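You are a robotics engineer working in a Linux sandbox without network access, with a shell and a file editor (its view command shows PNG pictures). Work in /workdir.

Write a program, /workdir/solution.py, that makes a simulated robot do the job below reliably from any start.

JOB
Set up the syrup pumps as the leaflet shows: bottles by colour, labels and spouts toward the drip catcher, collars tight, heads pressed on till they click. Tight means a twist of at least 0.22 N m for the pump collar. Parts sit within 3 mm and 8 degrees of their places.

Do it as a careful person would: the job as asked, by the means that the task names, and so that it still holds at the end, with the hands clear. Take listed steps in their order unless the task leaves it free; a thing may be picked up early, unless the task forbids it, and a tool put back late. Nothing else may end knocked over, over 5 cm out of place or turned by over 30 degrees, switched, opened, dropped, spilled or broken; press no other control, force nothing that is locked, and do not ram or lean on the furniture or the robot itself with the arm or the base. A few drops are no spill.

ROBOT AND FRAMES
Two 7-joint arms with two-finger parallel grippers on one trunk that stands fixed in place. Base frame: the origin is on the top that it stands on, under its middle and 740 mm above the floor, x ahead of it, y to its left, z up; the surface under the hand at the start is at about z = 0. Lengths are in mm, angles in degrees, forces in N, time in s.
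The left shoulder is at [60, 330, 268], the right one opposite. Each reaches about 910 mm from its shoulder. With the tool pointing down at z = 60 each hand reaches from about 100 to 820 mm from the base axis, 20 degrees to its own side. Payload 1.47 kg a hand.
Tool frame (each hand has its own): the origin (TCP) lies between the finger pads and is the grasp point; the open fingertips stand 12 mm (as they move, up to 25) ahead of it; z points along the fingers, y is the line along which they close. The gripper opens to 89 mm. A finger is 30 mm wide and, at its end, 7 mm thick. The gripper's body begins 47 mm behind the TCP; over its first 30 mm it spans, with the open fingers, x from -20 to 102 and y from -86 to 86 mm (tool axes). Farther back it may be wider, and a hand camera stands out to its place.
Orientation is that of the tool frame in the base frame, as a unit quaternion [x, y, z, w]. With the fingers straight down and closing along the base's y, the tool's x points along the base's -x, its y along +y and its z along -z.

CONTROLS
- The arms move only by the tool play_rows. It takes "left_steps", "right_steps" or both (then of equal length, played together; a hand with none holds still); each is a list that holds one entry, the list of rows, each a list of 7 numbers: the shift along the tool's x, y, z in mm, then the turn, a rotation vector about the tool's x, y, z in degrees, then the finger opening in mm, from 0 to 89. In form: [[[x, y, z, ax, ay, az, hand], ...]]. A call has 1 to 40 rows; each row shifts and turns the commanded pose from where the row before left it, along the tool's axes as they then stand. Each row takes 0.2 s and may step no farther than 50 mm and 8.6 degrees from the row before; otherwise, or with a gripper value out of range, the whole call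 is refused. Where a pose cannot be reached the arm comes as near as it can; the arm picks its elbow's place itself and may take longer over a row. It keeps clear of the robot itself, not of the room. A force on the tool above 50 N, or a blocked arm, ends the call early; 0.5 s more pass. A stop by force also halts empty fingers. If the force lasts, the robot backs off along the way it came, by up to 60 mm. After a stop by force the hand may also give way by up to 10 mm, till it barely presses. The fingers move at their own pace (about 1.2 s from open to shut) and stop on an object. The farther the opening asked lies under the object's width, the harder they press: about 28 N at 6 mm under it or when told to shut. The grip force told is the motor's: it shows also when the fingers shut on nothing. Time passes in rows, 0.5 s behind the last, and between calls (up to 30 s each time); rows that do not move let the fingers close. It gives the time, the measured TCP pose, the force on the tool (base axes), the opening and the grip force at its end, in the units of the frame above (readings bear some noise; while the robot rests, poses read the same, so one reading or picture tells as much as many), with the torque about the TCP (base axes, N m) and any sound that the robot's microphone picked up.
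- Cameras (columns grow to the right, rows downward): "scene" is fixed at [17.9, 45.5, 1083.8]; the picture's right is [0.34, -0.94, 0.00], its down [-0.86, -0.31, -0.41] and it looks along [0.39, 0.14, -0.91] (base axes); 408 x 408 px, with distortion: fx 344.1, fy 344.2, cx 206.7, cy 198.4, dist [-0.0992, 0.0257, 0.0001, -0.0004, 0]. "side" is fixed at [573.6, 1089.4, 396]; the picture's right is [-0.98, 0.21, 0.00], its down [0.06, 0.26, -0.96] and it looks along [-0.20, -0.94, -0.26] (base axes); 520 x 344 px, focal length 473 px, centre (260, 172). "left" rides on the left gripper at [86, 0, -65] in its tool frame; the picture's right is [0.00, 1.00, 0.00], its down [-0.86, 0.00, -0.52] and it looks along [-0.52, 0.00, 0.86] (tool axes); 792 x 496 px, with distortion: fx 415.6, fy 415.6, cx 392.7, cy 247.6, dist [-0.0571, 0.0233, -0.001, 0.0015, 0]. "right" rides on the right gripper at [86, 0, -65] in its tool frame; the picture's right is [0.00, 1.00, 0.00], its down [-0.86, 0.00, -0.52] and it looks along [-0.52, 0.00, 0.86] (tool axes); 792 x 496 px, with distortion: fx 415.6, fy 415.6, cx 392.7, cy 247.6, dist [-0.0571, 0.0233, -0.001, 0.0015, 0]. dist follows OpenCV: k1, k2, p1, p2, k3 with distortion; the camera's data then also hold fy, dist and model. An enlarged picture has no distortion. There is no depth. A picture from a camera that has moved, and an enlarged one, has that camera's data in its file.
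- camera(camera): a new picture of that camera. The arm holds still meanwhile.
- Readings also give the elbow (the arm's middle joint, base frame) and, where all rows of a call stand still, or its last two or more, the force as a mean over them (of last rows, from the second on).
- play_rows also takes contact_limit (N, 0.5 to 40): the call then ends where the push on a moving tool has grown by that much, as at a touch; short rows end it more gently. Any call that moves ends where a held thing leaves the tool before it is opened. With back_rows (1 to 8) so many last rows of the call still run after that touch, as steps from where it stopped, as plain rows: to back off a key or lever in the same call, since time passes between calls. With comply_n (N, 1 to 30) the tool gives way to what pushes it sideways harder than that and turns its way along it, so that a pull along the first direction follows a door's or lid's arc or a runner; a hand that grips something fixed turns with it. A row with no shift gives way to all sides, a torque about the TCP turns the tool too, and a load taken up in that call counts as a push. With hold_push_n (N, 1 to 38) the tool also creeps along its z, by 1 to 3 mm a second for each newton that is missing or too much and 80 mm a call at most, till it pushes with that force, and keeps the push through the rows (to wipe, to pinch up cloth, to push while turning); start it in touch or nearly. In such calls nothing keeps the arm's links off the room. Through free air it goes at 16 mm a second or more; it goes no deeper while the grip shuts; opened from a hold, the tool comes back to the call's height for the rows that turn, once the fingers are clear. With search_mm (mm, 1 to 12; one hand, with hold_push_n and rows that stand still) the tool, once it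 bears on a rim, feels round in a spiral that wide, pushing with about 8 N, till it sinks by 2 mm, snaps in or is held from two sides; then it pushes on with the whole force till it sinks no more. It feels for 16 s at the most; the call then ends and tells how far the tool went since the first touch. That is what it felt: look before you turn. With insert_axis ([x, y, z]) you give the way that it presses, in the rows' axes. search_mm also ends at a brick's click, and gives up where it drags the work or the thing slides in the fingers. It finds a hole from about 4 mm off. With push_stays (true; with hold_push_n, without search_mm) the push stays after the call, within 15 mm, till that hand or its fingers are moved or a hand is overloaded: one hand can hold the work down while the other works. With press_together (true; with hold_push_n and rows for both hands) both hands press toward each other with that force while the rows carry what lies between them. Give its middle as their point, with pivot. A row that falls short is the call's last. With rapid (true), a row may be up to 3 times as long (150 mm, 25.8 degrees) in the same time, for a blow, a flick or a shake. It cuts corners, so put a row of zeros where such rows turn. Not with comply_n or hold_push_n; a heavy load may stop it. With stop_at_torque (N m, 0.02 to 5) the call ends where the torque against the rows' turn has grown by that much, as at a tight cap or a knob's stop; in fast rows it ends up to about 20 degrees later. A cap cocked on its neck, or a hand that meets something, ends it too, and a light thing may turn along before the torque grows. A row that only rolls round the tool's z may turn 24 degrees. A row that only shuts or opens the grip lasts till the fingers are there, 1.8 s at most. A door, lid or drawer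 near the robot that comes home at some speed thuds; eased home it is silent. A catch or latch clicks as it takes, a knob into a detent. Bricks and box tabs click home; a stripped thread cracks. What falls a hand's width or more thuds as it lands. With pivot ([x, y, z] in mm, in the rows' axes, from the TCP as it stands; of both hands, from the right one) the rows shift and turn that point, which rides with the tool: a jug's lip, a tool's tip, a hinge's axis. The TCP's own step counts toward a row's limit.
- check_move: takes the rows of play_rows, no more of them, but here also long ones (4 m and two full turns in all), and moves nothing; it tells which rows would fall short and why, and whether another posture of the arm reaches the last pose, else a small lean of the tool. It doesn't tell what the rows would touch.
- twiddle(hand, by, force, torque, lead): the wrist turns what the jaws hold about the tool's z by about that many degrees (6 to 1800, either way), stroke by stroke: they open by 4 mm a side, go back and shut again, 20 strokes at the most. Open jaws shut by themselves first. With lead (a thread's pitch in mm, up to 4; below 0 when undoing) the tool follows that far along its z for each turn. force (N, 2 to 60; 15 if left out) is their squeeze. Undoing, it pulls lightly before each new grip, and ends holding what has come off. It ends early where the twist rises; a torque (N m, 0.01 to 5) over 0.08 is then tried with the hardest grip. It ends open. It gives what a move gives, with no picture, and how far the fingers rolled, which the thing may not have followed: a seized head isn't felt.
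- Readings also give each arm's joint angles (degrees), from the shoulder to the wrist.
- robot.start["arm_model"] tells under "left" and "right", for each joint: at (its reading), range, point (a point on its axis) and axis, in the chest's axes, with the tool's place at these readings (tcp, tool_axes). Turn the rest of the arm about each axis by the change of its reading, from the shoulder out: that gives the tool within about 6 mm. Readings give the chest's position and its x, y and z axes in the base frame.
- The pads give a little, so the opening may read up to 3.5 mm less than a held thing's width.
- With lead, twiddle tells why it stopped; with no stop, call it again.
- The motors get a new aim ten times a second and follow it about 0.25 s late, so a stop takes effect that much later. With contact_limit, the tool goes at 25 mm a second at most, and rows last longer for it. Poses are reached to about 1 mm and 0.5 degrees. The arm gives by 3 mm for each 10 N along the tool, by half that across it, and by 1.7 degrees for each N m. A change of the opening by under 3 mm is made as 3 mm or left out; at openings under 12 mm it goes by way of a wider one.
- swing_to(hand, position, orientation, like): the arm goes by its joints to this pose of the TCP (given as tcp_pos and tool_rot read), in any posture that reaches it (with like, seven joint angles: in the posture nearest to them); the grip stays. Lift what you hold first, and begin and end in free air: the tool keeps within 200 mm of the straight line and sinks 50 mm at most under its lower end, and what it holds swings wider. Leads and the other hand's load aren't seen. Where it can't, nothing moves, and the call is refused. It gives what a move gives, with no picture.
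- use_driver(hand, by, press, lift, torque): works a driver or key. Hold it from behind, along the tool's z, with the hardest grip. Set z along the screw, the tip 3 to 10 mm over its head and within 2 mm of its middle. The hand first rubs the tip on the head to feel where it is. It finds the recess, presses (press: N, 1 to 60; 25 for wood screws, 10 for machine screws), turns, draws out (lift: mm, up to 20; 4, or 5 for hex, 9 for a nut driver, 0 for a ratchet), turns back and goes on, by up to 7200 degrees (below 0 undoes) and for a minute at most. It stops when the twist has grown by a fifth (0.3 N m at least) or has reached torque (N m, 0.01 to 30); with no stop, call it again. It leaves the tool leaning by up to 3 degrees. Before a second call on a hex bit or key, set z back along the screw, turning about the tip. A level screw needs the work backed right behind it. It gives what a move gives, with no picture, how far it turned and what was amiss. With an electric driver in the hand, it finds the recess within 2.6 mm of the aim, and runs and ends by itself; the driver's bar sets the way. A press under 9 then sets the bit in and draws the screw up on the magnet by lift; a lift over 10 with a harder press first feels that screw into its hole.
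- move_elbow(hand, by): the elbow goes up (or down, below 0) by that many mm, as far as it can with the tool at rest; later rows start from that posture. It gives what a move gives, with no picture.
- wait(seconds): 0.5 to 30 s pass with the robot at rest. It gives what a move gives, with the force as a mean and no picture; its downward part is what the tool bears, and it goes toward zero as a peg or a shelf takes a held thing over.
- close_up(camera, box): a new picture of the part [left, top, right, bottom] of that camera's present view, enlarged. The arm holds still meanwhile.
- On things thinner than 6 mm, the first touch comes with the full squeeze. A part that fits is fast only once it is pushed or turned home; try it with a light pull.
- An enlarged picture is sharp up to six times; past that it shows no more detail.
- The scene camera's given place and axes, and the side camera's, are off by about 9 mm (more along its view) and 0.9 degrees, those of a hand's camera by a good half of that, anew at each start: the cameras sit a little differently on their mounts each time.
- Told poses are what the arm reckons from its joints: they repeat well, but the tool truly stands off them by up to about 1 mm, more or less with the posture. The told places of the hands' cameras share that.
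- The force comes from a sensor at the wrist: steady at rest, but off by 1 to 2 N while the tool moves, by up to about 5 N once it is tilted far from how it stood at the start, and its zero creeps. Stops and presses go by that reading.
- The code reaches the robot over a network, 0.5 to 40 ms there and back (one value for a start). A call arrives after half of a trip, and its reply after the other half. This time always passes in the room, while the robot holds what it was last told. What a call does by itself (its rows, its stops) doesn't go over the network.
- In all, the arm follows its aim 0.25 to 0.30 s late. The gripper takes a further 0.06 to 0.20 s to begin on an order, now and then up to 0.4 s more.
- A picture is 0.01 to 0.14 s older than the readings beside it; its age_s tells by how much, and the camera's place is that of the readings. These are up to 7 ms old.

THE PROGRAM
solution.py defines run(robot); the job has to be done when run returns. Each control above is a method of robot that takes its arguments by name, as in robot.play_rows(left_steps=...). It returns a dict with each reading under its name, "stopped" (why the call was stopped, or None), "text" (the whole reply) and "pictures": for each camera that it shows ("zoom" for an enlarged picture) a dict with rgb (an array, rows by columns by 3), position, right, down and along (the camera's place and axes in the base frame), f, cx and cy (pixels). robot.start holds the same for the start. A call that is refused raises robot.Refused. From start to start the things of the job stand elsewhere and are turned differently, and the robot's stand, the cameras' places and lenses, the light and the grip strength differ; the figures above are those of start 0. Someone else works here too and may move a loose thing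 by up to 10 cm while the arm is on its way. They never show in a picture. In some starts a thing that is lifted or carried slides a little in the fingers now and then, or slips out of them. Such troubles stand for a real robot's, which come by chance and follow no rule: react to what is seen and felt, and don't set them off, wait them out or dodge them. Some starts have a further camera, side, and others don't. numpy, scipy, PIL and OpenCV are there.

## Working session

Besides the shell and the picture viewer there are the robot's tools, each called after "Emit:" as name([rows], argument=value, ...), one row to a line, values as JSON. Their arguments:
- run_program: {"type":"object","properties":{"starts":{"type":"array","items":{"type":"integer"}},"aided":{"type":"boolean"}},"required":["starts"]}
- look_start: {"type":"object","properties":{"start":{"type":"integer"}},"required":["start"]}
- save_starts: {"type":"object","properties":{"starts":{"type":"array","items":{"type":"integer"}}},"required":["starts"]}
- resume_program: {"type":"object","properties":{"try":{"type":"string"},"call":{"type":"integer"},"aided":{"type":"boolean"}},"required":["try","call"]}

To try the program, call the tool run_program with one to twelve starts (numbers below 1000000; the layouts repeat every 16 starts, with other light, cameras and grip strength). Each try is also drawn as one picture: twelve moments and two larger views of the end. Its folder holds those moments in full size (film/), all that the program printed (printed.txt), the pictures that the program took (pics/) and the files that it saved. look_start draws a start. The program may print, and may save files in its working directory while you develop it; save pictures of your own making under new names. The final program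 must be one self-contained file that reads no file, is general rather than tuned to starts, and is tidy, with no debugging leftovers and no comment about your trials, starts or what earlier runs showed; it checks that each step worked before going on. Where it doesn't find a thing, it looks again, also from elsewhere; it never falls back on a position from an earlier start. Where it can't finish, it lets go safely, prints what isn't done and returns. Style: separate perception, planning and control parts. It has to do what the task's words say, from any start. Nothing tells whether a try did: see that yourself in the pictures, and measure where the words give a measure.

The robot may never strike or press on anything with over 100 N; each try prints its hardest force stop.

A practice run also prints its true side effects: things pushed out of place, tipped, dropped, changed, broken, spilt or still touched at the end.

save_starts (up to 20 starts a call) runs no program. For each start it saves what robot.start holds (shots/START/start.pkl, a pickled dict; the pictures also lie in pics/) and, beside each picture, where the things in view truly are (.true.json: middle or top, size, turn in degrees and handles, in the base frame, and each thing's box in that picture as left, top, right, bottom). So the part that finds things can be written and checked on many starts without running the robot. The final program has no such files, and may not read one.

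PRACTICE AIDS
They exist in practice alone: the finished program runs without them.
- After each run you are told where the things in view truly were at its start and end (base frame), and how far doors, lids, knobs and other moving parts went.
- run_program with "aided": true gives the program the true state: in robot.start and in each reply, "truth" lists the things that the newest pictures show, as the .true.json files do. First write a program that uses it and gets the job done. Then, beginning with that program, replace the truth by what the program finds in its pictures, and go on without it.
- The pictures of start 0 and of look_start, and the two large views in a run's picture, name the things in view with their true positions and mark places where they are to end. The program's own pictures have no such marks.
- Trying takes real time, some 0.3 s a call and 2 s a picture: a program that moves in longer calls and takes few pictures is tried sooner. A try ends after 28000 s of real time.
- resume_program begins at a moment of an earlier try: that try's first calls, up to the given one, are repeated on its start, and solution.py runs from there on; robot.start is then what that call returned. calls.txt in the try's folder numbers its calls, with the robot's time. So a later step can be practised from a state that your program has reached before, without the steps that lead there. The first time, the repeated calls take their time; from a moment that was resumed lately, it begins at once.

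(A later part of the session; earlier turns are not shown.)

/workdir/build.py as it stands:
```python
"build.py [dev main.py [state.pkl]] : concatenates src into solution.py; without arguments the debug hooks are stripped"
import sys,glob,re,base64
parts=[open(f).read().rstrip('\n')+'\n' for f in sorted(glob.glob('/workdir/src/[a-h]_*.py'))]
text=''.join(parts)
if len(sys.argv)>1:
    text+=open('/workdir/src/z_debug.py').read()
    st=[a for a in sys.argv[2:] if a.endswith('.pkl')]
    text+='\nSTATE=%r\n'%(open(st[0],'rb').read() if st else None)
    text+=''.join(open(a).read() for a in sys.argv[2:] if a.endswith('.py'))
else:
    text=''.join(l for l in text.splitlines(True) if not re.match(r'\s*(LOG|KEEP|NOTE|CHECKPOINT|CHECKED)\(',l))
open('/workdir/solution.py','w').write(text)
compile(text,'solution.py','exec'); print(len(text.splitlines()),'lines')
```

```bash
cd /workdir; cat src/g_job.py
```

```text
# =============================================================================
# Control: looking, taking and carrying
# =============================================================================

ABOVE_ALL = 350.0


class Worker:
    """One arm at work among the things on the bench, while the other stays out of its way."""

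    def __init__(self, robot):
        self.hand, self.idle = Hand(robot, "left"), Hand(robot, "right")
        self.bench = Bench()
        self.load = None        # the part in the fingers, posed in the tool's frame
        self.origin = None      # where it was taken from

    @property
    def carried(self):
        return self.load.at(self.hand.pose @ self.load.pose)

    def obstacles(self, *without, side=None):
        return self.bench.things(*without) + robot_in_the_way(side or self.hand.side)

    def try_routes(self, hand, goal):
        """Goes to the goal by a clear route that the arm can follow; tells whether there was one."""
        for poses in itertools.islice(routes(hand.side, hand.aim, goal, hand.asked, self.obstacles(), self.load), 5):
            if hand.can_follow(poses):
                hand.go(poses)
                return True
        NOTE("no route", goal[:3, 3])
        return False

    def straighten(self):
        """Brings the arm back into its plain posture, in free air."""
        hand = self.hand
        goal = home(hand.side, np.clip(roll_of(hand.side, hand.aim), 60, 300))
        if not self.try_routes(hand, goal):
            hand.rise(goal[2, 3])
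        if hand.pose[2, 3] > ABOVE_ALL - 10:
            hand.swing(goal)

    def reach(self, goal):
        """Goes to the goal, if need be in another posture; tells whether the arm got there."""
        if self.try_routes(self.hand, goal):
            return True
        if not self.hand.contorted:
            return False
        self.straighten()
        return self.try_routes(self.hand, goal)

    def travel(self, goal):
        if not self.reach(goal):
            raise Setback(f"the {self.hand.side} arm has no clear way")

    def park(self):
        self.hand.asked = 20.0
        for goal in PARKING[self.hand.side]:
            self.travel(goal)
        self.hand, self.idle = self.idle, self.hand

    def make_room(self):
        """Lifts both hands above all things, and takes the right arm out of the way."""
        for hand in (self.hand, self.idle):
            hand.rise(ABOVE_ALL)
        self.hand, self.idle = self.idle, self.hand
        self.park()

    def use(self, side):
        """Makes this arm the one at work."""
        if side != self.hand.side:
            self.travel(home(self.hand.side))
            self.park()
            for goal in [*PARKING[side][-2::-1], home(side)]:
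                self.travel(goal)
        if self.hand.contorted:
            self.straighten()

    def look_at(self, points, azimuth, distance, lean=0.0, margin=15.0):
        """Goes to where the camera sees the points, and returns that view; None if it gets to no such place."""
        hand = self.hand
        hand.asked = 89.0
        for tool in itertools.islice(vantages(hand.side, hand.camera, points, azimuth, distance, lean,
                                              self.obstacles()), 3):
            if self.reach(tool):
                return hand.look(points, margin)
        return None

    def calibrate(self):
        """Looks at the caddy from all sides to learn how the camera sits; returns the views."""
        mount, caddy = self.hand.mount, self.bench.caddy
        inward = heading(SHOULDERS[self.hand.side] - caddy.middle)
        top = mapped(caddy.pose, lattice((-130, 0, 130), (-72, 0, 72), [CADDY_TOP + 1]))
        views = [self.look_at(top, inward + turn, distance, lean, 30.0) for turn, distance, lean
                 in ((125, 400, 0), (65, 300, -20), (0, 430, 10), (0, 260, 0), (-65, 420, -20), (-125, 300, 0))]
        views, before = [view for view in views if view], mount.error
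        match = calibrate(mount, views, caddy, 4.0, self.bench.things(caddy))
        NOTE("calibrated", mount.error, match, len(views))
        if not match.good(0.72):
            mount.error = before
            raise Setback("the caddy does not show clearly")
        self.bench.move_station(upright(*match.pose[:2, 3], 0, yaw_of(match.pose)))
        return views

    def read_tags(self, views):
        """Which colour goes into which pocket; where the tags do not show, the leaflet's order stands."""
        caddy, others = self.bench.caddy, self.bench.things(self.bench.caddy)
        view = self.look_at(mapped(caddy.pose, np.vstack(TAGS) - (0, 1, 0)), yaw_of(caddy.pose) + 90, 280)
        self.bench.colours = pocket_colours(caddy, [view] if view else views, others) or LEAFLET_COLOURS

    def read_label(self, bottle, views):
        """Turns the bottle's frame so that its -y side is the labelled one."""
        others, views = self.bench.things(bottle), list(views)
        faces = labelled_faces(bottle, views, others)
        for turn in FACES:
            if label_turn(faces) is None and (turn not in faces or len(faces) == len(FACES)):
                side = bottle.pose @ twist(about_z=turn)
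                if view := self.look_at(mapped(side, LABEL_PATCHES.reshape(-1, 3) - (0, 1, 0)), yaw_of(side) + 90, 230,
                                        margin=45.0):
                    views.append(view)
                    faces = labelled_faces(bottle, views, others)
        if (turn := label_turn(faces)) is None:
            raise Setback(f"the {bottle.colour} bottle's label does not show")
        bottle.pose = bottle.pose @ twist(about_z=turn)

    def survey(self):
        """Looks over the whole table, and again from elsewhere while anything is missing."""
        bench, views, first = self.bench, [], not self.bench.placed
        self.use("left")
        self.hand.asked = 89.0
        for poses in SURVEYS:
            views += [self.hand.look() for tool in poses if self.reach(tool)]
            if found := bench.find_caddy(views) if first else bench.find_station(views):
                bench.take_stock(views)
                if not bench.missing():
                    break
        if not found:
            raise Setback("the caddy does not show")
        if first:
            self.read_tags(views + self.calibrate())
        for bottle in [part for part in bench.loose if part.name == "bottle"]:
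            self.read_label(bottle, views)

    def sight(self, thing, spread, view=None, guesses=turns(0)):
        """The thing's match from where the hand is, near the pose at which it is expected."""
        view = view or self.hand.look(thing.points, 6 + max(spread[:3]))
        others = self.bench.things(thing) + ([self.carried] if self.load else [])
        match = max((fit(thing.at(thing.pose @ guess), [view], spread, others=others) for guess in guesses),
                    key=lambda match: match.share)
        NOTE("sight", thing.name, match, untwist(inverse(thing.pose) @ match.pose))
        return match

    def check_load(self, view=None):
        """Makes sure that the part is still in the fingers, and finds how it sits there."""
        hand, name = self.hand, self.load.name
        if not hand.grips or abs(hand.opening - HOLDS[name].width) > 4:
            raise Setback(f"the {name} is not in the fingers")
        if not hand.mount.known:
            return
        view = view or hand.look(self.carried.points, 10)
        pinch = hand.pose @ twist(z=fingertips_ahead(hand.opening) - 6)
        match = fit(self.carried, [view], (2, 0, 0, 0, 0, 0), (0, 0.5, 0.3, 0.3, 1, 0.3), axes=pinch)
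        NOTE("in hand", name, match, untwist(inverse(pinch) @ match.pose @ inverse(self.carried.pose) @ pinch), TRUE(name, self.carried.middle))
        if not match.good(0.7):
            slid = fit(self.carried, [view], (6, 0, 6, 0, 8, 0), (0, 0.5, 0, 0.5, 0, 0.5), axes=pinch)
            NOTE("slid", name, slid, untwist(inverse(pinch) @ slid.pose @ inverse(self.carried.pose) @ pinch))
            match = slid if slid.share > match.share + 0.1 else match
        if not match.good(0.35, 10):
            raise Setback(f"the {name} does not sit in the fingers as it should")
        self.load.pose = inverse(hand.pose) @ match.pose

    def take(self, plan):
        hand, part, hold = self.hand, plan.part, HOLDS[plan.part.name]
        hand.asked = hold.width + hold.spare
        self.travel(drawn_out(part.name, plan.grasp, APPROACH))
        if hand.mount.known:
            match = self.sight(part, (3.5, 3.5, 0, 0, 0, 0 if hold.round else 4),
                               guesses=SOUGHT["catcher"].guesses if part.name == "catcher" else turns(0))
            if not match.good(0.5):
                raise Setback(f"the {part.name} is not where it was")
            part.pose = match.pose
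        hand.move(drawn_out(part.name, plan.grasp, 55))
        if hand.feel(plan.grasp, 6):
            raise Setback(f"the fingers met something beside the {part.name}")
        hand.set_fingers(hold.width - hold.squeeze)
        if not hand.grips or abs(hand.opening - hold.width) > 4:
            hand.set_fingers(hold.width + hold.spare)
            raise Setback(f"the fingers did not close on the {part.name}")
        self.load, self.origin = part.at(inverse(hand.pose) @ part.pose), part.pose
        self.load.pose[1, 3] = 0
        self.bench.loose.remove(part)
        hand.move(drawn_out(part.name, hand.aim, hold.lift), 15)
        self.check_load()

    def holding_at(self, pose):
        """The tool's pose that brings the load to this pose."""
        return pose @ inverse(self.load.pose)

    def let_go(self, along_tool):
        """Opens the fingers a little and draws the hand back."""
        hand, name = self.hand, self.load.name
        hand.set_fingers(HOLDS[name].width + (5 if name == "catcher" else 10))
        self.load = None
        hand.move(hand.aim @ twist(z=-RETREAT) if along_tool else raised(hand.aim, RETREAT), 12)

    def set_down(self, place):
        """Carries the load to a place on the table and leaves it there."""
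        name = self.load.name
        self.travel(drawn_out(name, self.holding_at(place), HOLDS[name].lift))
        self.check_load()
        self.hand.feel(drawn_out(name, self.holding_at(place), -4), 4)
        self.bench.loose.append(self.load.at(place))
        self.let_go(name not in TALL)

    def back_off(self):
        """After a setback: lifts the hand clear, and puts back what it still holds."""
        if not self.hand.grips:
            self.load = None
        self.hand.rise(self.hand.aim[2, 3] + 130)
        if self.load:
            self.set_down(self.origin)
```

```bash
cd /workdir; python3 build.py dev; cat src/f_control.py src/z_debug.py
```

```text
2015 lines

# =============================================================================
# Control: one hand with its camera
# =============================================================================

class Setback(Exception):
    """A step did not come off."""


class Hand:
    """Moves one arm. Rows add to the commanded pose, so that pose is kept here as the aim."""

    def __init__(self, robot, side):
        self.robot, self.side, self.mount = robot, side, Mount()
        self._read(robot.start)
        self.aim, self.asked = self.pose, float(np.clip(self.opening, 0, 89))
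        picture = robot.start["pictures"][side]
        self.camera, self.lens = inverse(self.pose) @ camera_pose(picture), picture

    def _reading(self, name):
        return np.array(self.reply[f"{self.side}_{name}"], float)

    def _read(self, reply):
        self.reply, self.pose = reply, np.eye(4)
        self.pose[:3, :3] = Rotation.from_quat(self._reading("tool_rot")).as_matrix()
        self.pose[:3, 3] = self._reading("tcp_pos")

    @property
    def opening(self):
        return float(self._reading("opening"))

    @property
    def force(self):
        return self._reading("ft_force")

    @property
    def torque(self):
        return self._reading("ft_torque")

    def _rows(self, poses, start):
        return [[*map(float, untwist(inverse(first) @ second)), self.asked]
                for first, second in itertools.pairwise([start, *poses])]

    def _play(self, rows, **options):
        self._read(self.robot.play_rows(**{f"{self.side}_steps": [rows]}, **options))
        LOG(self, rows, options)
        return self.reply["stopped"]

    @property
    def fell_short(self):
        return any("out of reach" in key for key in self.reply)

    @property
    def heard(self):
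        return str(self.reply.get("heard") or "")

    @property
    def grips(self):
        return self._reading("gripper_force") > 4 and self.opening > 3

    @property
    def contorted(self):
        """Whether the arm has drifted far from the plain posture in which the plans take it to be."""
        joints = self._reading("joint angles")
        return abs(joints[2]) > 50 or abs(180 + joints[6] * SENSES[self.side] - roll_of(self.side, self.pose)) > 60

    def can_follow(self, *legs):
        """Asks the robot whether the arm gets through these lists of poses, one after the other."""
        for stride in itertools.count(1):
            poses = [pose for leg in legs for pose in leg[(len(leg) - 1) % stride::stride]]
            if len(poses) <= 40:
                break
        try:
            reply = self.robot.check_move(**{f"{self.side}_steps": [self._rows(poses, self.aim)]})
        except self.robot.Refused as refusal:
            NOTE("check refused", refusal)
            return False
        CHECKED(self, reply, poses)
        return "every row is in reach" in reply["text"]

    def follow(self, poses, **options):
        """Goes through the poses, one to a row, and rests. Returns why it was stopped, or None."""
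        poses = list(poses) + ([] if options else [poses[-1]])
        for first in range(0, len(poses), 40):
            part = poses[first:first + 40]
            stopped = self._play(self._rows(part, self.aim), **options)
            if stopped or self.fell_short or "hold_push_n" in options:
                self.aim = self.pose
                return stopped or ("out of reach" if self.fell_short else None)
            self.aim = part[-1]
        if not options and length(self.force) < 8:
            self.aim = self.aim @ twist(*0.3 * untwist(inverse(self.aim) @ self.pose))
        return None

    def go(self, poses):
        """Goes through the poses in free air."""
        if stopped := self.follow(poses):
            raise Setback(f"the {self.side} arm was stopped: {stopped}")

    def move(self, goal, pace=ROW_SHIFT):
        self.go(line(self.aim, goal, pace))

    def rise(self, z, pace=15.0):
        """Goes straight up toward the height, as far as the arm gets."""
        if (by := highest(self.side, self.aim, z) - self.aim[2, 3]) > 1:
            self.follow(line(self.aim, raised(self.aim, by), pace))

    def feel(self, goal, limit, pace=4.0):
        """Goes straight toward the goal till the push has grown by the limit; tells whether it did."""
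        stopped = self.follow(line(self.aim, goal, pace), contact_limit=limit)
        if stopped and "force" not in stopped:
            raise Setback(f"the {self.side} arm was stopped: {stopped}")
        return bool(stopped)

    def press(self, force, rows, shift=(0.0, 0.0), **options):
        """Pushes straight down with the force, and meanwhile shifts by so much in the level."""
        poses = [twist(*np.multiply(shift, min(1.0, (row + 1) / max(rows - 2, 1)))) @ self.aim for row in range(rows)]
        self.follow(poses, hold_push_n=force, insert_axis=(-UP @ self.aim[:3, :3]).tolist(), **options)

    def screw(self, by, torque, lead):
        """Turns what lies between the fingers, stroke by stroke. Returns how far, and why it stopped."""
        self._read(self.robot.twiddle(hand=self.side, by=by, force=15, torque=torque, lead=lead))
        LOG(self, [], {})
        self.aim, self.asked = self.pose, self.opening
        return abs(self.reply.get("fingers rolled", 0.0)), self.reply["stopped"] or ""

    def swing(self, goal):
        """Goes by the joints to the goal, into a plain posture with the elbow up."""
        first = -heading(wrist_of(self.side, goal)) * SENSES[self.side]
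        last = (roll_of(self.side, goal) - 180) * SENSES[self.side]
        try:
            self._read(self.robot.swing_to(hand=self.side, position=goal[:3, 3].tolist(),
                                           orientation=Rotation.from_matrix(goal[:3, :3]).as_quat().tolist(),
                                           like=[first, 0.0, 0.0, 100.0, 0.0, 90.0, last]))
        except self.robot.Refused as refusal:
            raise Setback(f"the {self.side} arm cannot change its posture") from refusal
        LOG(self, [], {"swing": 1})
        self.aim = self.pose

    def set_fingers(self, opening):
        self.asked = float(np.clip(opening, 0, 89))
        self._play([[0.0] * 6 + [self.asked]])

    def view_from(self, tool):
        """What the camera would take in with the tool at this pose; the picture itself is not new."""
        view = View(self.lens, self.mount, [Thing("fingers", Shape(finger_solids(self.opening)), tool)])
        view.told = tool @ self.camera
        return view

    def look(self, points=None, margin=12.0):
        """A new picture, enlarged around the points if they are given."""
        size = np.array(self.lens["rgb"].shape[1::-1])
        if points is None:
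            picture = self.robot.camera(camera=self.side)["pictures"][self.side]
        else:
            view = self.view_from(self.pose)
            pixels = view.project(points)
            spare = margin * view.focal[0] / length(view.eye - points, axis=1).min()
            low, high = np.clip(pixels.min(0) - spare, 0, size - 40), np.clip(pixels.max(0) + spare, 40, size)
            low, high = np.minimum(low, high - 40), np.maximum(high, low + 40)
            picture = self.robot.close_up(camera=self.side, box=[*map(int, low), *map(int, high)])["pictures"]["zoom"]
        KEEP(self, picture)
        self.pose = camera_pose(picture) @ inverse(self.camera)
        return View(picture, self.mount, self.view_from(self.pose).in_the_way)



import pickle, time, traceback, copy
np.set_printoptions(precision=2, suppress=True, linewidth=200)
_log = open('log.txt', 'w', buffering=1)
def SAY(*a): print(*a, file=_log)
class Counting:
    "numbers the calls as calls.txt does"
    def __init__(s, robot, n=0): s._r, s.n, s.truth = robot, n, {}
    def __getattr__(s, name):
        a = getattr(s._r, name)
        if name in ('start', 'Refused'): return a
        def call(**kw):
            s.n += 1
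            r = a(**kw); s.last = r
            return r
        return call
def LOG(hand, rows, options):
    r = hand.reply
    extra = {k: v for k, v in r.items() if not k.startswith(('left_', 'right_', 'chest', 'text', 'pictures', 'truth', 'time_s', 'left joints', 'right joints', 'stopped in', 'stops so')) and v is not None}
    if 'stopped' in extra: extra['stopped'] = extra['stopped'].split('; the commanded')[0].replace('the force on the tool ', '').replace('stopped in ', '').replace(' (left hand)', '').replace('changed by as much as was asked', 'touch')
    SAY(f" #{hand.robot.n} {r['time_s']:.0f}s {hand.side[0]} {len(rows)}r {options or ''} at {hand.pose[:3,3]} F{hand.force} T{hand.torque} op {hand.opening}/{r[hand.side+'_gripper_force']} J{[round(a) for a in r[hand.side+'_joint angles']]} {extra or ''}")
def CHECKED(hand, reply, poses):
    if 'every row is in reach' not in reply['text']:
        import re; m = re.search(r'row (\d+)', reply['text'])
        NOTE('cannot', len(poses), poses[min(int(m[1]), len(poses)) - 1][:3, 3].round() if m else '', reply['text'][:400].replace('\n', ' '))
def KEEP(hand, picture):
    tool = camera_pose(picture) @ inverse(hand.camera)
    p = {k: v for k, v in picture.items() if k != 'rgb'}
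    p.update(truth=hand.robot.last.get('truth'), reading=hand.pose, load=_JOB[0].load and (_JOB[0].load.name, _JOB[0].load.pose.copy()))
    p.update(png=cv2.imencode('.png', picture['rgb'])[1], hand=hand.side, tool=tool, mount=hand.mount.error.copy(), opening=hand.opening)
    pickle.dump(p, open(f'v{hand.robot.n:03d}.pkl', 'wb'))
def _txt(a):
    if isinstance(a, Match): return f'[{a.pose[:3,3]} yaw {yaw_of(a.pose):.2f} tilt {tilt_of(a.pose):.1f} share {a.share:.2f} n {a.count}]'
    if isinstance(a, Thing): return f'<{a.name}{a.colour} {a.pose[:3,3].round(0)} {yaw_of(a.pose):.0f}>'
    if isinstance(a, float): return f'{a:.2f}'
    if isinstance(a, (list, tuple)): return '(' + ' '.join(map(_txt, a)) + ')'
    return str(a)
_ROBOT, _JOB = [None], [None]
def NOTE(*a): SAY(f'  v{_ROBOT[0].n}', *map(_txt, a))
def TRUE(name, near=None):
    T = [(t['centre'], t['yaw'], t['tilt'], t['foot_top_z']) for t in _ROBOT[0].last.get('truth', []) if name in t['name']]
    return T if near is None else sorted(T, key=lambda t: length(np.array(t[0][:2]) - near[:2]))[:1]
SHAPES = dict(caddy=CADDY, catcher=CATCHER, bottle=BOTTLE, body=BODY, collar=COLLAR, spring=SPRING, head=HEAD, rack=RACK, wall=WALL, leaflet=LEAFLET, jar=JAR)
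def _plain(o, memo):
    if isinstance(o, Shape):
        for k, v in SHAPES.items():
            if o is v: return ('@shape', k)
    if isinstance(o, Counting): return ('@robot',)
    if isinstance(o, (list, tuple)): return type(o)(_plain(x, memo) for x in o)
    if isinstance(o, dict): return {k: _plain(v, memo) for k, v in o.items() if k not in ('pictures', 'truth', 'text', 'rgb')}
    if globals().get(type(o).__name__) is type(o) and hasattr(o, '__dict__'):
        if id(o) in memo: return ('@ref', id(o))
        memo.add(id(o)); return ('@obj', type(o).__name__, _plain(o.__dict__, memo), id(o))
    return o
def _rich(o, memo):
    tag = o[0] if isinstance(o, tuple) and len(o) and isinstance(o[0], str) else ''
    if tag == '@shape': return SHAPES[o[1]]
    if tag == '@robot': return _ROBOT[0]
    if tag == '@ref': return memo[o[1]]
    if tag == '@obj':
        x = memo[o[3]] = object.__new__(globals()[o[1]]); x.__dict__.update(_rich(o[2], memo)); return x
    if isinstance(o, (list, tuple)): return type(o)(_rich(x, memo) for x in o)
    if isinstance(o, dict): return {k: _rich(v, memo) for k, v in o.items()}
    return o
def CHECKPOINT(job, *extra):
    n = _ROBOT[0].n
    pickle.dump(_plain(dict(n=n, job=job, extra=extra), set()), open(f'state{n:03d}.pkl', 'wb'))
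    SAY('  == checkpoint', n)
def begin(robot):
    _ROBOT[0] = robot = Counting(robot); robot.last = robot.start
    if STATE is None: return Job(robot), None
    st = _rich(pickle.loads(STATE), {}); robot.n = st['n']; job = st['job']
    for h in (job.hand, job.idle): h.lens['rgb'] = np.zeros((496, 792, 3), np.uint8)
    for k, v in Job(robot).__dict__.items() if 'left' in robot.start.get('pictures', {}) and 'right' in robot.start.get('pictures', {}) else (): job.__dict__.setdefault(k, v)
    return job, st['extra']
def run(robot):
    job, extra = begin(robot); _JOB[0] = job
    try:
        if extra is None: job.make_room()
        job.work(extra is not None)
    except Exception:
        SAY(traceback.format_exc()); raise
def HELD(plan): return f't{azimuth_and_lean(plan.held)[0]:.0f} l{180-tilt_of(plan.held):.0f} {plan.held[:3,3].round()}'
```

```bash
cd /workdir; cat src/e_plan.py
```

```text
# =============================================================================
# Planning: grasps, places to look from, and routes between them
# =============================================================================

SENSES = {"left": 1, "right": -1}
FINGERS_DOWN = twist(about_y=180)
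WRIST_BEHIND, WRIST_ASIDE, ARM_LONGEST, ARM_SHORTEST = 247.0, 76.0, 638.0, 135.0
ROW_SHIFT, ROW_TURN = 42.0, 8.2


def tool_pose(point, azimuth, lean=0.0):
    """The tool with its camera looking toward the azimuth and its fingers leaning that way."""
    return upright(*point, azimuth) @ twist(about_y=-lean) @ FINGERS_DOWN


def looking_at(camera, target, azimuth, distance, lean=0.0):
    """The tool's pose that puts the target in the middle of the picture; camera is its pose in the tool's frame."""
    tool = tool_pose((0, 0, 0), azimuth, lean)
    return twist(*(target - mapped(tool @ camera, (0, 0, distance)))) @ tool


def azimuth_and_lean(tool):
    """The tool's turn about the upright, and the rotation vector that then tips it."""
    axis = np.cross(-UP, tool[:3, 2])
    lean = unit(axis) * np.degrees(np.arctan2(length(axis), -tool[2, 2]))
    return yaw_of(twist(0, 0, 0, *-lean) @ tool @ FINGERS_DOWN), lean


def wrist_of(side, tool):
    return tool[:3, 3] - WRIST_BEHIND * tool[:3, 2] - SHOULDERS[side]


def stretch(side, tool):
    """The distance from the shoulder to the wrist joint."""
    wrist = wrist_of(side, tool)
    return length(wrist - WRIST_ASIDE * unit(wrist - tool[:3, 2] * (wrist @ tool[:3, 2])))


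def roll_of(side, tool):
    """The last joint's angle, counted so that the ends of its range lie near 0 and 360."""
    outward = direction(heading(wrist_of(side, tool))) @ tool[:3, :3]
    return np.degrees(np.arctan2(outward[1], -outward[0])) * -1 % 360


def in_reach(side, tool, spare_roll=11.0):
    return (ARM_SHORTEST < stretch(side, tool) < ARM_LONGEST
            and spare_roll < roll_of(side, tool) < 360 - spare_roll)


def robot_in_the_way(side):
    """The parts of the robot from which a hand has to keep away."""
    return [*TRUNK, *(Thing("arm", KEPT_FROM_OWN_FOOT if other == side else KEPT_FROM_OTHER_ARM, upright(*shoulder[:2]))
                      for other, shoulder in SHOULDERS.items())]


def highest(side, tool, wanted):
    """The wanted height for this pose, or the nearest lower one that the arm reaches."""
    for z in np.arange(wanted, 60.0, -5.0):
        if stretch(side, raised(tool, z - tool[2, 3])) < ARM_LONGEST:
            return z
    return tool[2, 3]


def fan(radius, turn, lean, bearings):
    """Poses round the left shoulder, above all things, from which the camera takes in the table."""
    return [tool_pose((*(SHOULDERS["left"] + radius * direction(bearing))[:2], 350.0), bearing + turn, lean)
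            for bearing in bearings]


SURVEYS = (fan(470, -45, 5, (-5, 25, 55)) + fan(470, -90, -18, range(48, -81, -16))
           + fan(300, 90, -18, range(-80, 49, 32)),
           fan(500, 60, -8, range(56, -73, -21)) + fan(340, -90, -10, range(-100, 81, 30)))

GRIPPERS = {}


def gripper(opening):
    opening = int(round(opening))
    if opening not in GRIPPERS:
        GRIPPERS[opening] = Shape(finger_solids(opening) + PALM + CAMERA_MOUNT)
    return GRIPPERS[opening]


def gap(mover, others, enough):
    """The least distance from a thing to the others, counted up to enough."""
    least, middle = enough, mover.middle
    for other in others:
        if other.distance(middle[None])[0] - mover.shape.radius > least:
            continue
        pair = (mover, other) if other.shape.radius > 110 else (other, mover)
        points = mapped(pair[0].pose, pair[0].shape.points)
        points = points[length(points - pair[1].middle, axis=1) < pair[1].shape.radius + least]
        if len(points):
            least = min(least, pair[1].distance(points).min())
    return least


def clearance(tools, opening, others, load=None, enough=30.0):
    """The least gap of the gripper, and of a load posed in the tool's frame, over these poses."""
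    least = enough
    for tool in tools:
        least = gap(Thing("gripper", gripper(opening), tool), others, least)
        if load is not None:
            carried = load.at(tool @ load.pose)
            least = gap(carried, others, least)
        if least < -5:
            break
    return least


def vantages(side, camera, points, azimuth, distance, lean, others):
    """Free poses near the one described from which the camera sees the points, the nearest first."""
    for turn, farther, more in sorted(itertools.product((0, -20, 20, -40, 40), (0, 50, -40, 100), (0, -15, 15, -30)),
                                      key=lambda change: length(np.divide(change, (20, 50, 15)))):
        tool = looking_at(camera, points.mean(0), azimuth + turn, distance + farther, lean + more)
        if in_reach(side, tool) and clearance([tool], 89, others) >= 25:
            hidden = np.any([hidden_by(thing, points, (tool @ camera)[:3, 3]) for thing in others], axis=0)
            if hidden.mean() < 0.1:
                yield tool


def line(start, goal, shift=ROW_SHIFT, turn=ROW_TURN):
    """Poses, a row apart, straight from the start to the goal."""
    step = untwist(inverse(start) @ goal)
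    count = max(1, int(np.ceil(max(length(step[:3]) / shift, length(step[3:]) / turn))))
    return [start @ twist(*step * (index + 1) / count) for index in range(count)]


def sweep(side, start, goal, height, bulge, timing):
    """Poses that rise, go round the shoulder at the height, and sink to the goal.

    The hand turns during the part of the way that timing gives, in the sense that keeps its last joint in range.
    """
    shoulder = SHOULDERS[side][:2]
    ends = [pose[:2, 3] - shoulder for pose in (start, goal)]
    radii, bearing = [length(end) for end in ends], heading(ends[0])
    swing = heading(ends[1]) - bearing
    (azimuth, lean), (last_azimuth, last_lean) = azimuth_and_lean(start), azimuth_and_lean(goal)
    turn = roll_of(side, goal) - roll_of(side, start) + swing
    turn += wrapped(last_azimuth - azimuth - turn)
    way = abs(np.radians(swing)) * max(radii) + abs(radii[1] - radii[0]) + 2 * abs(bulge)
    turning = np.hypot(turn, length(last_lean - lean)) / (timing[1] - timing[0])
    count = max(1, int(np.ceil(max(way / ROW_SHIFT, turning / (ROW_TURN - 0.4)))))
    level = []
    for share in np.linspace(0, 1, count + 1):
        turned = np.clip((share - timing[0]) / (timing[1] - timing[0]), 0, 1)
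        radius = radii[0] + share * (radii[1] - radii[0]) + bulge * np.sin(np.pi * share)
        pose = twist(0, 0, 0, *(lean + turned * (last_lean - lean))) @ tool_pose((0, 0, 0), azimuth + turned * turn)
        pose[:2, 3] = shoulder + radius * direction(bearing + share * swing)[:2]
        wanted = max(height, start[2, 3] + share * (goal[2, 3] - start[2, 3]))
        pose[2, 3] = wanted
        level.append(raised(pose, highest(side, pose, wanted) - wanted))
    corners = [start, *level, goal]
    return [pose for first, second in itertools.pairwise(corners) if not np.allclose(first, second, atol=1e-3)
            for pose in line(first, second)]


def routes(side, start, goal, opening, others, load=None):
    """Ways from pose to pose that keep clear of the others: the roomy ones first, and of these the plainest."""
    hanging = fingertips_ahead(opening) if load is None else mapped(load.pose, load.shape.points)[:, 2].max()
    heights = sorted({max(min(start[2, 3], goal[2, 3]), hanging + over) for over in (75, 165, 225, 300)})
    spare_roll = min(11.0, *(abs(wrapped(roll_of(side, end))) for end in (start, goal))) - 3
    end_gaps = [clearance([end], opening, others, load) for end in (start, goal)]

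    def keeps(pose, margin):
        margin = min(margin, *(end_gap - 1 + 0.1 * apart(pose, end) for end_gap, end in zip(end_gaps, (start, goal))))
        return clearance([pose], opening, others, load, margin) >= margin

    for margin, bulge, timing, height in itertools.product(
            (22.0, 8.0) if end_gaps[1] > 0 else (), (0, -70, 70, 140, -140, -220), ((0, 1), (0.5, 1), (0, 0.5)), heights):
        poses = sweep(side, start, goal, height, bulge, timing) or [goal]
        if (all(in_reach(side, pose, spare_roll) for pose in poses[:-1] if apart(pose, start) > 1)
                and all(keeps(pose, margin) for pose in poses)):
            yield poses


def round_shoulder(side, bearing, radius, z, roll):
    return tool_pose((*(SHOULDERS[side] + radius * direction(bearing))[:2], z), bearing + roll)


def home(side, roll=180.0):
    """A pose in free air, far from the wall."""
    return round_shoulder(side, {"left": 40, "right": 60}[side], 400, 400, roll)


# From home to where an arm is out of the other's way; the right one folds to pass the wall.
PARKING = {"left": [round_shoulder("left", 135, 490, 420, 180)],
           "right": [round_shoulder("right", bearing, radius, z, 270)
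                     for bearing, radius, z in ((50, 165, 380), (-125, 165, 380), (-125, 490, 420))]}


ANY_TURN = tuple(range(0, 360, 15))
ANY_LEAN = (0, -12, 12, -24, 24, -34, 34)


@dataclass(frozen=True)
class Hold:
    """How a kind of part is taken."""
    width: float            # between the pads
    tips_z: float           # height on the part down to which the fingertips reach
    spare: float            # the opening exceeds the width by this on the way in
    squeeze: float          # and lies under it by this to hold
    lift: float             # how far the part is drawn out
    hover: float            # how far above its place it is brought
    alike: tuple            # turns of the part that come to the same
    turns: tuple = ANY_TURN             # of the tool against the part
    leans: tuple = ANY_LEAN
    shifts: tuple = ((0, 0),)           # along the part's x and z

    @property
    def round(self):
        return self.alike == ANY_TURN

    def grasps(self):
        """The tool's poses in the part's frame, each with a cost for being less sure than the plain one."""
        for (along, higher), lean, turn in itertools.product(self.shifts, self.leans, self.turns):
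            lower_corner = 6 * np.cos(np.radians(lean)) + 15 * np.sin(np.radians(abs(lean)))
            pinch = tool_pose((along, 0, self.tips_z + higher + max(6.0, lower_corner - 3)), turn, lean)
            yield (pinch @ twist(z=6 - fingertips_ahead(self.width)),
                   0.3 * abs(lean) + 0.025 * lean ** 2 + 0.15 * abs(along) + higher)


HOLDS = {
    "catcher": Hold(50, CATCHER_TOP - 6, 16, 9, 60, 32, (0, 180), (0, 180), shifts=((0, 0), (-70, 0), (70, 0))),
    "bottle": Hold(50, 74, 20, 9, 45, 36, (0,), FACES, shifts=((0, 0), (0, 14))),
    "body": Hold(10, 131, 22, 10, 128, 125, ANY_TURN, leans=ANY_LEAN[:5]),
    "collar": Hold(36.5, 7, 16, 9, 60, 72, ANY_TURN),
    "spring": Hold(20.5, 8, 16, 4, 60, 52, ANY_TURN),
    "head": Hold(32, 11, 16, 9, 60, 32, (0,), (90, 270, 60, 120, 240, 300)),
}
TALL = ("bottle", "body")
APPROACH, RETREAT = 75.0, 60.0


def drawn_out(name, tool, by):
    """The tool moved back from a grasp: upward with tall parts, else along its own axis."""
    return raised(tool, by) if name in TALL else tool @ twist(z=-by)


@dataclass
class Plan:
    """A way to move a part: the arm, the grasp in the part's frame, and the part's pose at the end."""
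    part: Thing
    side: str
    held: np.ndarray
    place: np.ndarray
    pocket: int             # None if the place is on the table
    cost: float

    @property
    def grasp(self):
        return self.part.pose @ self.held


def tightness(gap_left):
    return 60 * np.exp(-gap_left / 5)


def pick_cost(side, part, tool, others):
    """What it costs to take the part with the tool at this pose; None if that can't be done."""
    hold = HOLDS[part.name]
    way = [drawn_out(part.name, tool, by) for by in (0, 25, 50, max(hold.lift, APPROACH))]
    if not all(in_reach(side, pose) for pose in (way[0], way[-1])):
        return None
    kept = clearance(way, hold.width + hold.spare, others, enough=25.0)
    if kept < 1 or gap(Thing("palm", gripper(hold.width + hold.spare), tool), [part], 5.0) < 0:
        return None
    return tightness(kept) + 0.15 * max(stretch(side, way[-1]) - 590, 0) + 0.01 * abs(roll_of(side, tool) - 180)


def place_cost(side, hold, tool, others):
    """What it costs to let a part go with the tool at this pose; None if that can't be done."""
    way = [raised(tool, by) for by in (0, 30, max(hold.hover, RETREAT))]
    if not all(in_reach(side, pose, 14.0) for pose in (way[0], way[-1])):
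        return None
    kept = clearance(way, hold.width + 10, others, enough=20.0)
    if kept < 1:
        return None
    return tightness(kept) + 0.15 * max(stretch(side, way[-1]) - 570, 0) + 0.1 * max(260 - stretch(side, tool), 0)


def plans(side, parts, place, pocket, others, passed=()):
    """The ways to take one of the parts to the place, best first. There the hand may come near the passed things."""
    hold, found, ends = HOLDS[parts[0].name], [], {}
    around = [other for other in others if other not in (*passed, *parts)]
    for part, (held, doubt) in itertools.product(parts, hold.grasps()):
        tool, ways = part.pose @ held, []
        if (pick := pick_cost(side, part, tool, [other for other in others if other is not part])) is None:
            continue
        for spin in turns(*hold.alike):
            key, end = tuple(np.round(spin @ held, 2).ravel()), place @ spin @ held
            if key not in ends:
                ends[key] = place_cost(side, hold, end, around)
            if ends[key] is not None:
                cost = doubt + pick + ends[key] + 0.02 * abs(roll_of(side, end) - roll_of(side, tool))
                ways.append(Plan(part, side, held, place @ spin, pocket, cost))
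        found += sorted(ways, key=lambda plan: plan.cost)[:1]
    return sorted(found, key=lambda plan: plan.cost)


def way_of(plan, start, others):
    """The legs of the tool's whole way for a plan, or None if one of them has no clear route."""
    hold, tool = HOLDS[plan.part.name], plan.grasp
    load, lifted, end = plan.part.at(inverse(plan.held)), drawn_out(plan.part.name, tool, hold.lift), plan.place @ plan.held
    there = next(routes(plan.side, start, drawn_out(load.name, tool, APPROACH), hold.width + hold.spare, others), None)
    carry = there and next(routes(plan.side, lifted, raised(end, hold.hover), hold.width,
                                  [other for other in others if other is not plan.part], load), None)
    return carry and [there, [tool], [lifted], carry, [end], [raised(end, RETREAT)]]


def spare_places(part, others, most=6):
    """Open places on the table where a part can wait: amid the other things, and handy for both arms."""
    middles = np.array([thing.middle[:2] for thing in others if thing.name != "wall"], np.float32)
    hull, spots = cv2.convexHull(middles), lattice(range(100, 600, 25), range(-200, 700, 25), [20])
    spots = spots[[cv2.pointPolygonTest(hull, tuple(spot[:2]), True) > 0 for spot in spots]]
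    room = np.min([other.distance(spots) for other in others if other is not part], axis=0)
    room -= length(part.shape.points[:, :2], axis=1).max()
    reaches = np.array([length(spots[:, :2] - shoulder[:2], axis=1) for shoulder in SHOULDERS.values()])
    worth = np.minimum(room, 90) - 0.3 * np.maximum(abs(reaches[0] - 400) - 120, 0) - 0.05 * reaches[1]
    found = []
    for index in np.argsort(-worth):
        place = upright(*spots[index, :2])
        if room[index] > 15 and len(found) < most and all(apart(place, other) > 70 for other in found):
            found.append(place)
    return found


def stances(point, stroke, opening, others):
    """The left hand's upright poses at the point with room to roll back by the stroke, the best first."""
    costs = {}
    for azimuth in ANY_TURN:
        tools = [tool_pose(point, azimuth - turned) for turned in spaced(-10, stroke + 10, 22)]
        if all(in_reach("left", tool, 30.0) for tool in tools) and (kept := clearance(tools, opening, others)) > 1:
            costs[azimuth] = tightness(kept) + 0.01 * abs(roll_of("left", tools[0]) - stroke / 2 - 190)
    return [tool_pose(point, azimuth) for azimuth in sorted(costs, key=costs.get)]
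```

Emit:
run_program(starts=[18,26,16,17], aided=true)

```text
start 18: the program ran to its end; ended at 1365 s after 739 calls; force stops 0; side effects: none; picture: runs/026_start18/film.png
truly, at the start (base frame, mm): syrup caddy middle [219.0, 241.0, 17.0], turned -123.0 degrees; drip catcher middle [255.0, -184.0, 9.0], turned -135.0 degrees; syrup bottle middle [380.0, 426.0, 64.0], turned -163.0 degrees; pump body middle [690.0, 282.0, 99.0], turned -149.0 degrees; pump spring middle [397.0, 0.0, 12.0], turned -7.0 degrees; syrup bottle middle [288.0, 499.0, 64.0], turned -95.0 degrees; pump body middle [634.0, 249.0, 99.0], turned -149.0 degrees; pump spring middle [129.0, 70.0, 12.0], turned -123.0 degrees; syrup bottle middle [393.0, 135.0, 64.0], turned -131.0 degrees; pump body middle [578.0, 216.0, 99.0], turned -149.0 degrees; pump spring middle [317.0, 16.0, 12.0], turned 115.0 degrees; pump collar middle [345.0, 67.0, 10.0], turned 28.0 degrees; pump collar middle [103.0, 7.0, 10.0], turned 37.0 degrees; pump collar middle [58.0, -113.0, 10.0], turned -155.0 degrees; pump head middle [249.0, -76.0, 14.0], turned -112.0 degrees; pump head middle [154.0, -106.0, 14.0], turned -130.0 degrees
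truly, at the end (base frame, mm): syrup caddy middle [219.0, 241.0, 17.0], turned -123.0 degrees; drip catcher middle [187.0, 262.0, 17.0], turned -123.0 degrees; syrup bottle middle [293.0, 295.0, 74.0], turned -122.0 degrees; pump body middle [200.0, 152.0, 108.0], turned 160.0 degrees; pump spring middle [247.0, 224.0, 157.0], turned 4.0 degrees; syrup bottle middle [247.0, 224.0, 74.0], turned -123.0 degrees; pump body middle [293.0, 294.0, 108.0], turned -153.0 degrees; pump spring middle [200.0, 152.0, 157.0], turned -84.0 degrees; syrup bottle middle [200.0, 152.0, 74.0], turned -123.0 degrees; pump body middle [247.0, 224.0, 108.0], turned -170.0 degrees; pump spring middle [293.0, 294.0, 157.0], turned 154.0 degrees; pump collar middle [247.0, 224.0, 135.0], turned 30.0 degrees; pump collar middle [200.0, 152.0, 135.0], turned -22.0 degrees; pump collar middle [293.0, 295.0, 135.0], turned -75.0 degrees; pump head middle [230.0, 235.0, 184.0], turned -124.0 degrees; pump head middle [184.0, 163.0, 184.0], turned -124.0 degrees
Setback: the caddy is not where it was.
Setback: the fingers did not close on the spring.
Setback: the left arm has no clear way.
Setback: the left arm has no clear way.

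start 26: the program ran to its end; ended at 1118 s after 530 calls; force stops 0; side effects: none; picture: runs/026_start26/film.png
truly, at the start (base frame, mm): syrup caddy middle [377.0, 132.0, 17.0], turned -33.0 degrees; drip catcher middle [280.0, -139.0, 9.0], turned -134.0 degrees; syrup bottle middle [513.0, 486.0, 64.0], turned 128.0 degrees; pump body middle [687.0, 292.0, 99.0], turned -146.0 degrees; pump spring middle [83.0, 99.0, 12.0], turned -81.0 degrees; syrup bottle middle [523.0, 380.0, 64.0], turned -145.0 degrees; pump body middle [632.0, 256.0, 99.0], turned -146.0 degrees; pump spring middle [212.0, 4.0, 12.0], turned -140.0 degrees; syrup bottle middle [432.0, 414.0, 64.0], turned -131.0 degrees; pump body middle [578.0, 220.0, 99.0], turned -146.0 degrees; pump spring middle [272.0, -249.0, 12.0], turned -138.0 degrees; pump collar middle [152.0, -26.0, 10.0], turned -151.0 degrees; pump collar middle [170.0, 59.0, 10.0], turned 180.0 degrees; pump collar middle [101.0, 17.0, 10.0], turned -134.0 degrees; pump head middle [260.0, 39.0, 14.0], turned -137.0 degrees; pump head middle [172.0, -130.0, 14.0], turned 55.0 degrees
truly, at the end (base frame, mm): syrup caddy middle [377.0, 132.0, 17.0], turned -33.0 degrees; drip catcher middle [356.0, 100.0, 17.0], turned -33.0 degrees; syrup bottle middle [324.0, 205.0, 74.0], turned -33.0 degrees; pump body middle [466.0, 113.0, 108.0], turned -168.0 degrees; pump spring middle [467.0, 113.0, 157.0], turned -26.0 degrees; syrup bottle middle [395.0, 159.0, 74.0], turned -33.0 degrees; pump body middle [395.0, 159.0, 108.0], turned -168.0 degrees; pump spring middle [324.0, 204.0, 157.0], turned -99.0 degrees; syrup bottle middle [466.0, 112.0, 74.0], turned -33.0 degrees; pump body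 middle [324.0, 204.0, 108.0], turned -153.0 degrees; pump spring middle [396.0, 159.0, 157.0], turned -101.0 degrees; pump collar middle [324.0, 205.0, 135.0], turned -119.0 degrees; pump collar middle [395.0, 159.0, 135.0], turned -153.0 degrees; pump collar middle [466.0, 112.0, 135.0], turned -101.0 degrees; pump head middle [385.0, 142.0, 184.0], turned -33.0 degrees; pump head middle [313.0, 187.0, 184.0], turned -33.0 degrees
Setback: the left arm has no clear way.

start 16: the program ran to its end; ended at 876 s after 613 calls; force stops 0; side effects: none; picture: runs/026_start16/film.png
truly, at the start (base frame, mm): syrup caddy middle [282.0, 255.0, 17.0], turned -29.0 degrees; drip catcher middle [350.0, -138.0, 9.0], turned -109.0 degrees; syrup bottle middle [450.0, 520.0, 64.0], turned 22.0 degrees; pump body middle [703.0, 416.0, 99.0], turned -158.0 degrees; pump spring middle [469.0, 153.0, 12.0], turned 165.0 degrees; syrup bottle middle [547.0, 492.0, 64.0], turned -101.0 degrees; pump body middle [642.0, 392.0, 99.0], turned -158.0 degrees; pump spring middle [380.0, 71.0, 12.0], turned 176.0 degrees; syrup bottle middle [325.0, 447.0, 64.0], turned -58.0 degrees; pump body middle [582.0, 368.0, 99.0], turned -158.0 degrees; pump spring middle [202.0, 125.0, 12.0], turned 64.0 degrees; pump collar middle [119.0, 165.0, 10.0], turned 163.0 degrees; pump collar middle [157.0, 84.0, 10.0], turned 109.0 degrees; pump collar middle [171.0, -63.0, 10.0], turned 52.0 degrees; pump head middle [290.0, 27.0, 14.0], turned -122.0 degrees; pump head middle [234.0, -92.0, 14.0], turned 136.0 degrees
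truly, at the end (base frame, mm): syrup caddy middle [282.0, 255.0, 17.0], turned -29.0 degrees; drip catcher middle [265.0, 223.0, 17.0], turned -29.0 degrees; syrup bottle middle [223.0, 324.0, 74.0], turned -29.0 degrees; pump body middle [703.0, 416.0, 99.0], turned -158.0 degrees; pump spring middle [469.0, 153.0, 12.0], turned 165.0 degrees; syrup bottle middle [298.0, 283.0, 74.0], turned -29.0 degrees; pump body middle [642.0, 392.0, 99.0], turned -158.0 degrees; pump spring middle [380.0, 71.0, 12.0], turned 176.0 degrees; syrup bottle middle [480.0, 390.0, 25.0], turned -129.0 degrees; pump body middle [582.0, 368.0, 99.0], turned -158.0 degrees; pump spring middle [202.0, 125.0, 12.0], turned 64.0 degrees; pump collar middle [119.0, 165.0, 10.0], turned 163.0 degrees; pump collar middle [157.0, 84.0, 10.0], turned 109.0 degrees; pump collar middle [171.0, -63.0, 10.0], turned 52.0 degrees; pump head middle [290.0, 27.0, 14.0], turned -122.0 degrees; pump head middle [234.0, -92.0, 14.0], turned 136.0 degrees
Setback: the caddy is not where it was.
Setback: the left arm was stopped: stopped in row 5 (left hand): the held thing left the tool; the commanded pose is now the measured one.
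Setback: the bottle does not go in.
Setback: the left arm was stopped: stopped in row 9 (left hand): the held thing left the tool; the commanded pose is now the measured one.
Setback: no bottle is to be seen within reach.
Setback: no bottle is to be seen within reach.
Not done: 19 ('install', 'bottle')

start 17: the program ran to its end; ended at 1198 s after 574 calls; force stops 1, the hardest at 50 N; side effects: none; picture: runs/026_start17/film.png
truly, at the start (base frame, mm): syrup caddy middle [424.0, 93.0, 17.0], turned -140.0 degrees; drip catcher middle [290.0, -148.0, 9.0], turned -135.0 degrees; syrup bottle middle [526.0, 479.0, 64.0], turned -120.0 degrees; pump body middle [642.0, 428.0, 99.0], turned -129.0 degrees; pump spring middle [270.0, 115.0, 12.0], turned 139.0 degrees; syrup bottle middle [611.0, 563.0, 64.0], turned 20.0 degrees; pump body middle [601.0, 377.0, 99.0], turned -129.0 degrees; pump spring middle [276.0, -40.0, 12.0], turned 57.0 degrees; syrup bottle middle [445.0, 427.0, 64.0], turned 68.0 degrees; pump body middle [560.0, 327.0, 99.0], turned -129.0 degrees; pump spring middle [441.0, -144.0, 12.0], turned -102.0 degrees; pump collar middle [197.0, 182.0, 10.0], turned -103.0 degrees; pump collar middle [40.0, 98.0, 10.0], turned -147.0 degrees; pump collar middle [78.0, -70.0, 10.0], turned 97.0 degrees; pump head middle [204.0, 25.0, 14.0], turned -136.0 degrees; pump head middle [217.0, -97.0, 14.0], turned -160.0 degrees
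truly, at the end (base frame, mm): syrup caddy middle [424.0, 93.0, 17.0], turned -140.0 degrees; drip catcher middle [399.0, 122.0, 17.0], turned -140.0 degrees; syrup bottle middle [511.0, 122.0, 74.0], turned -140.0 degrees; pump body middle [379.0, 13.0, 108.0], turned 174.0 degrees; pump spring middle [510.0, 123.0, 157.0], turned 163.0 degrees; syrup bottle middle [446.0, 67.0, 74.0], turned -140.0 degrees; pump body middle [445.0, 67.0, 108.0], turned -168.0 degrees; pump spring middle [446.0, 67.0, 157.0], turned 81.0 degrees; syrup bottle middle [380.0, 13.0, 74.0], turned -140.0 degrees; pump body middle [511.0, 122.0, 108.0], turned -155.0 degrees; pump spring middle [380.0, 12.0, 157.0], turned -91.0 degrees; pump collar middle [511.0, 122.0, 135.0], turned -90.0 degrees; pump collar middle [446.0, 67.0, 135.0], turned -103.0 degrees; pump collar middle [380.0, 13.0, 135.0], turned 140.0 degrees; pump head middle [498.0, 138.0, 184.0], turned -141.0 degrees; pump head middle [433.0, 82.0, 184.0], turned -140.0 degrees
Setback: the fingers did not close on the collar.
Setback: the fingers met something beside the spring.
```

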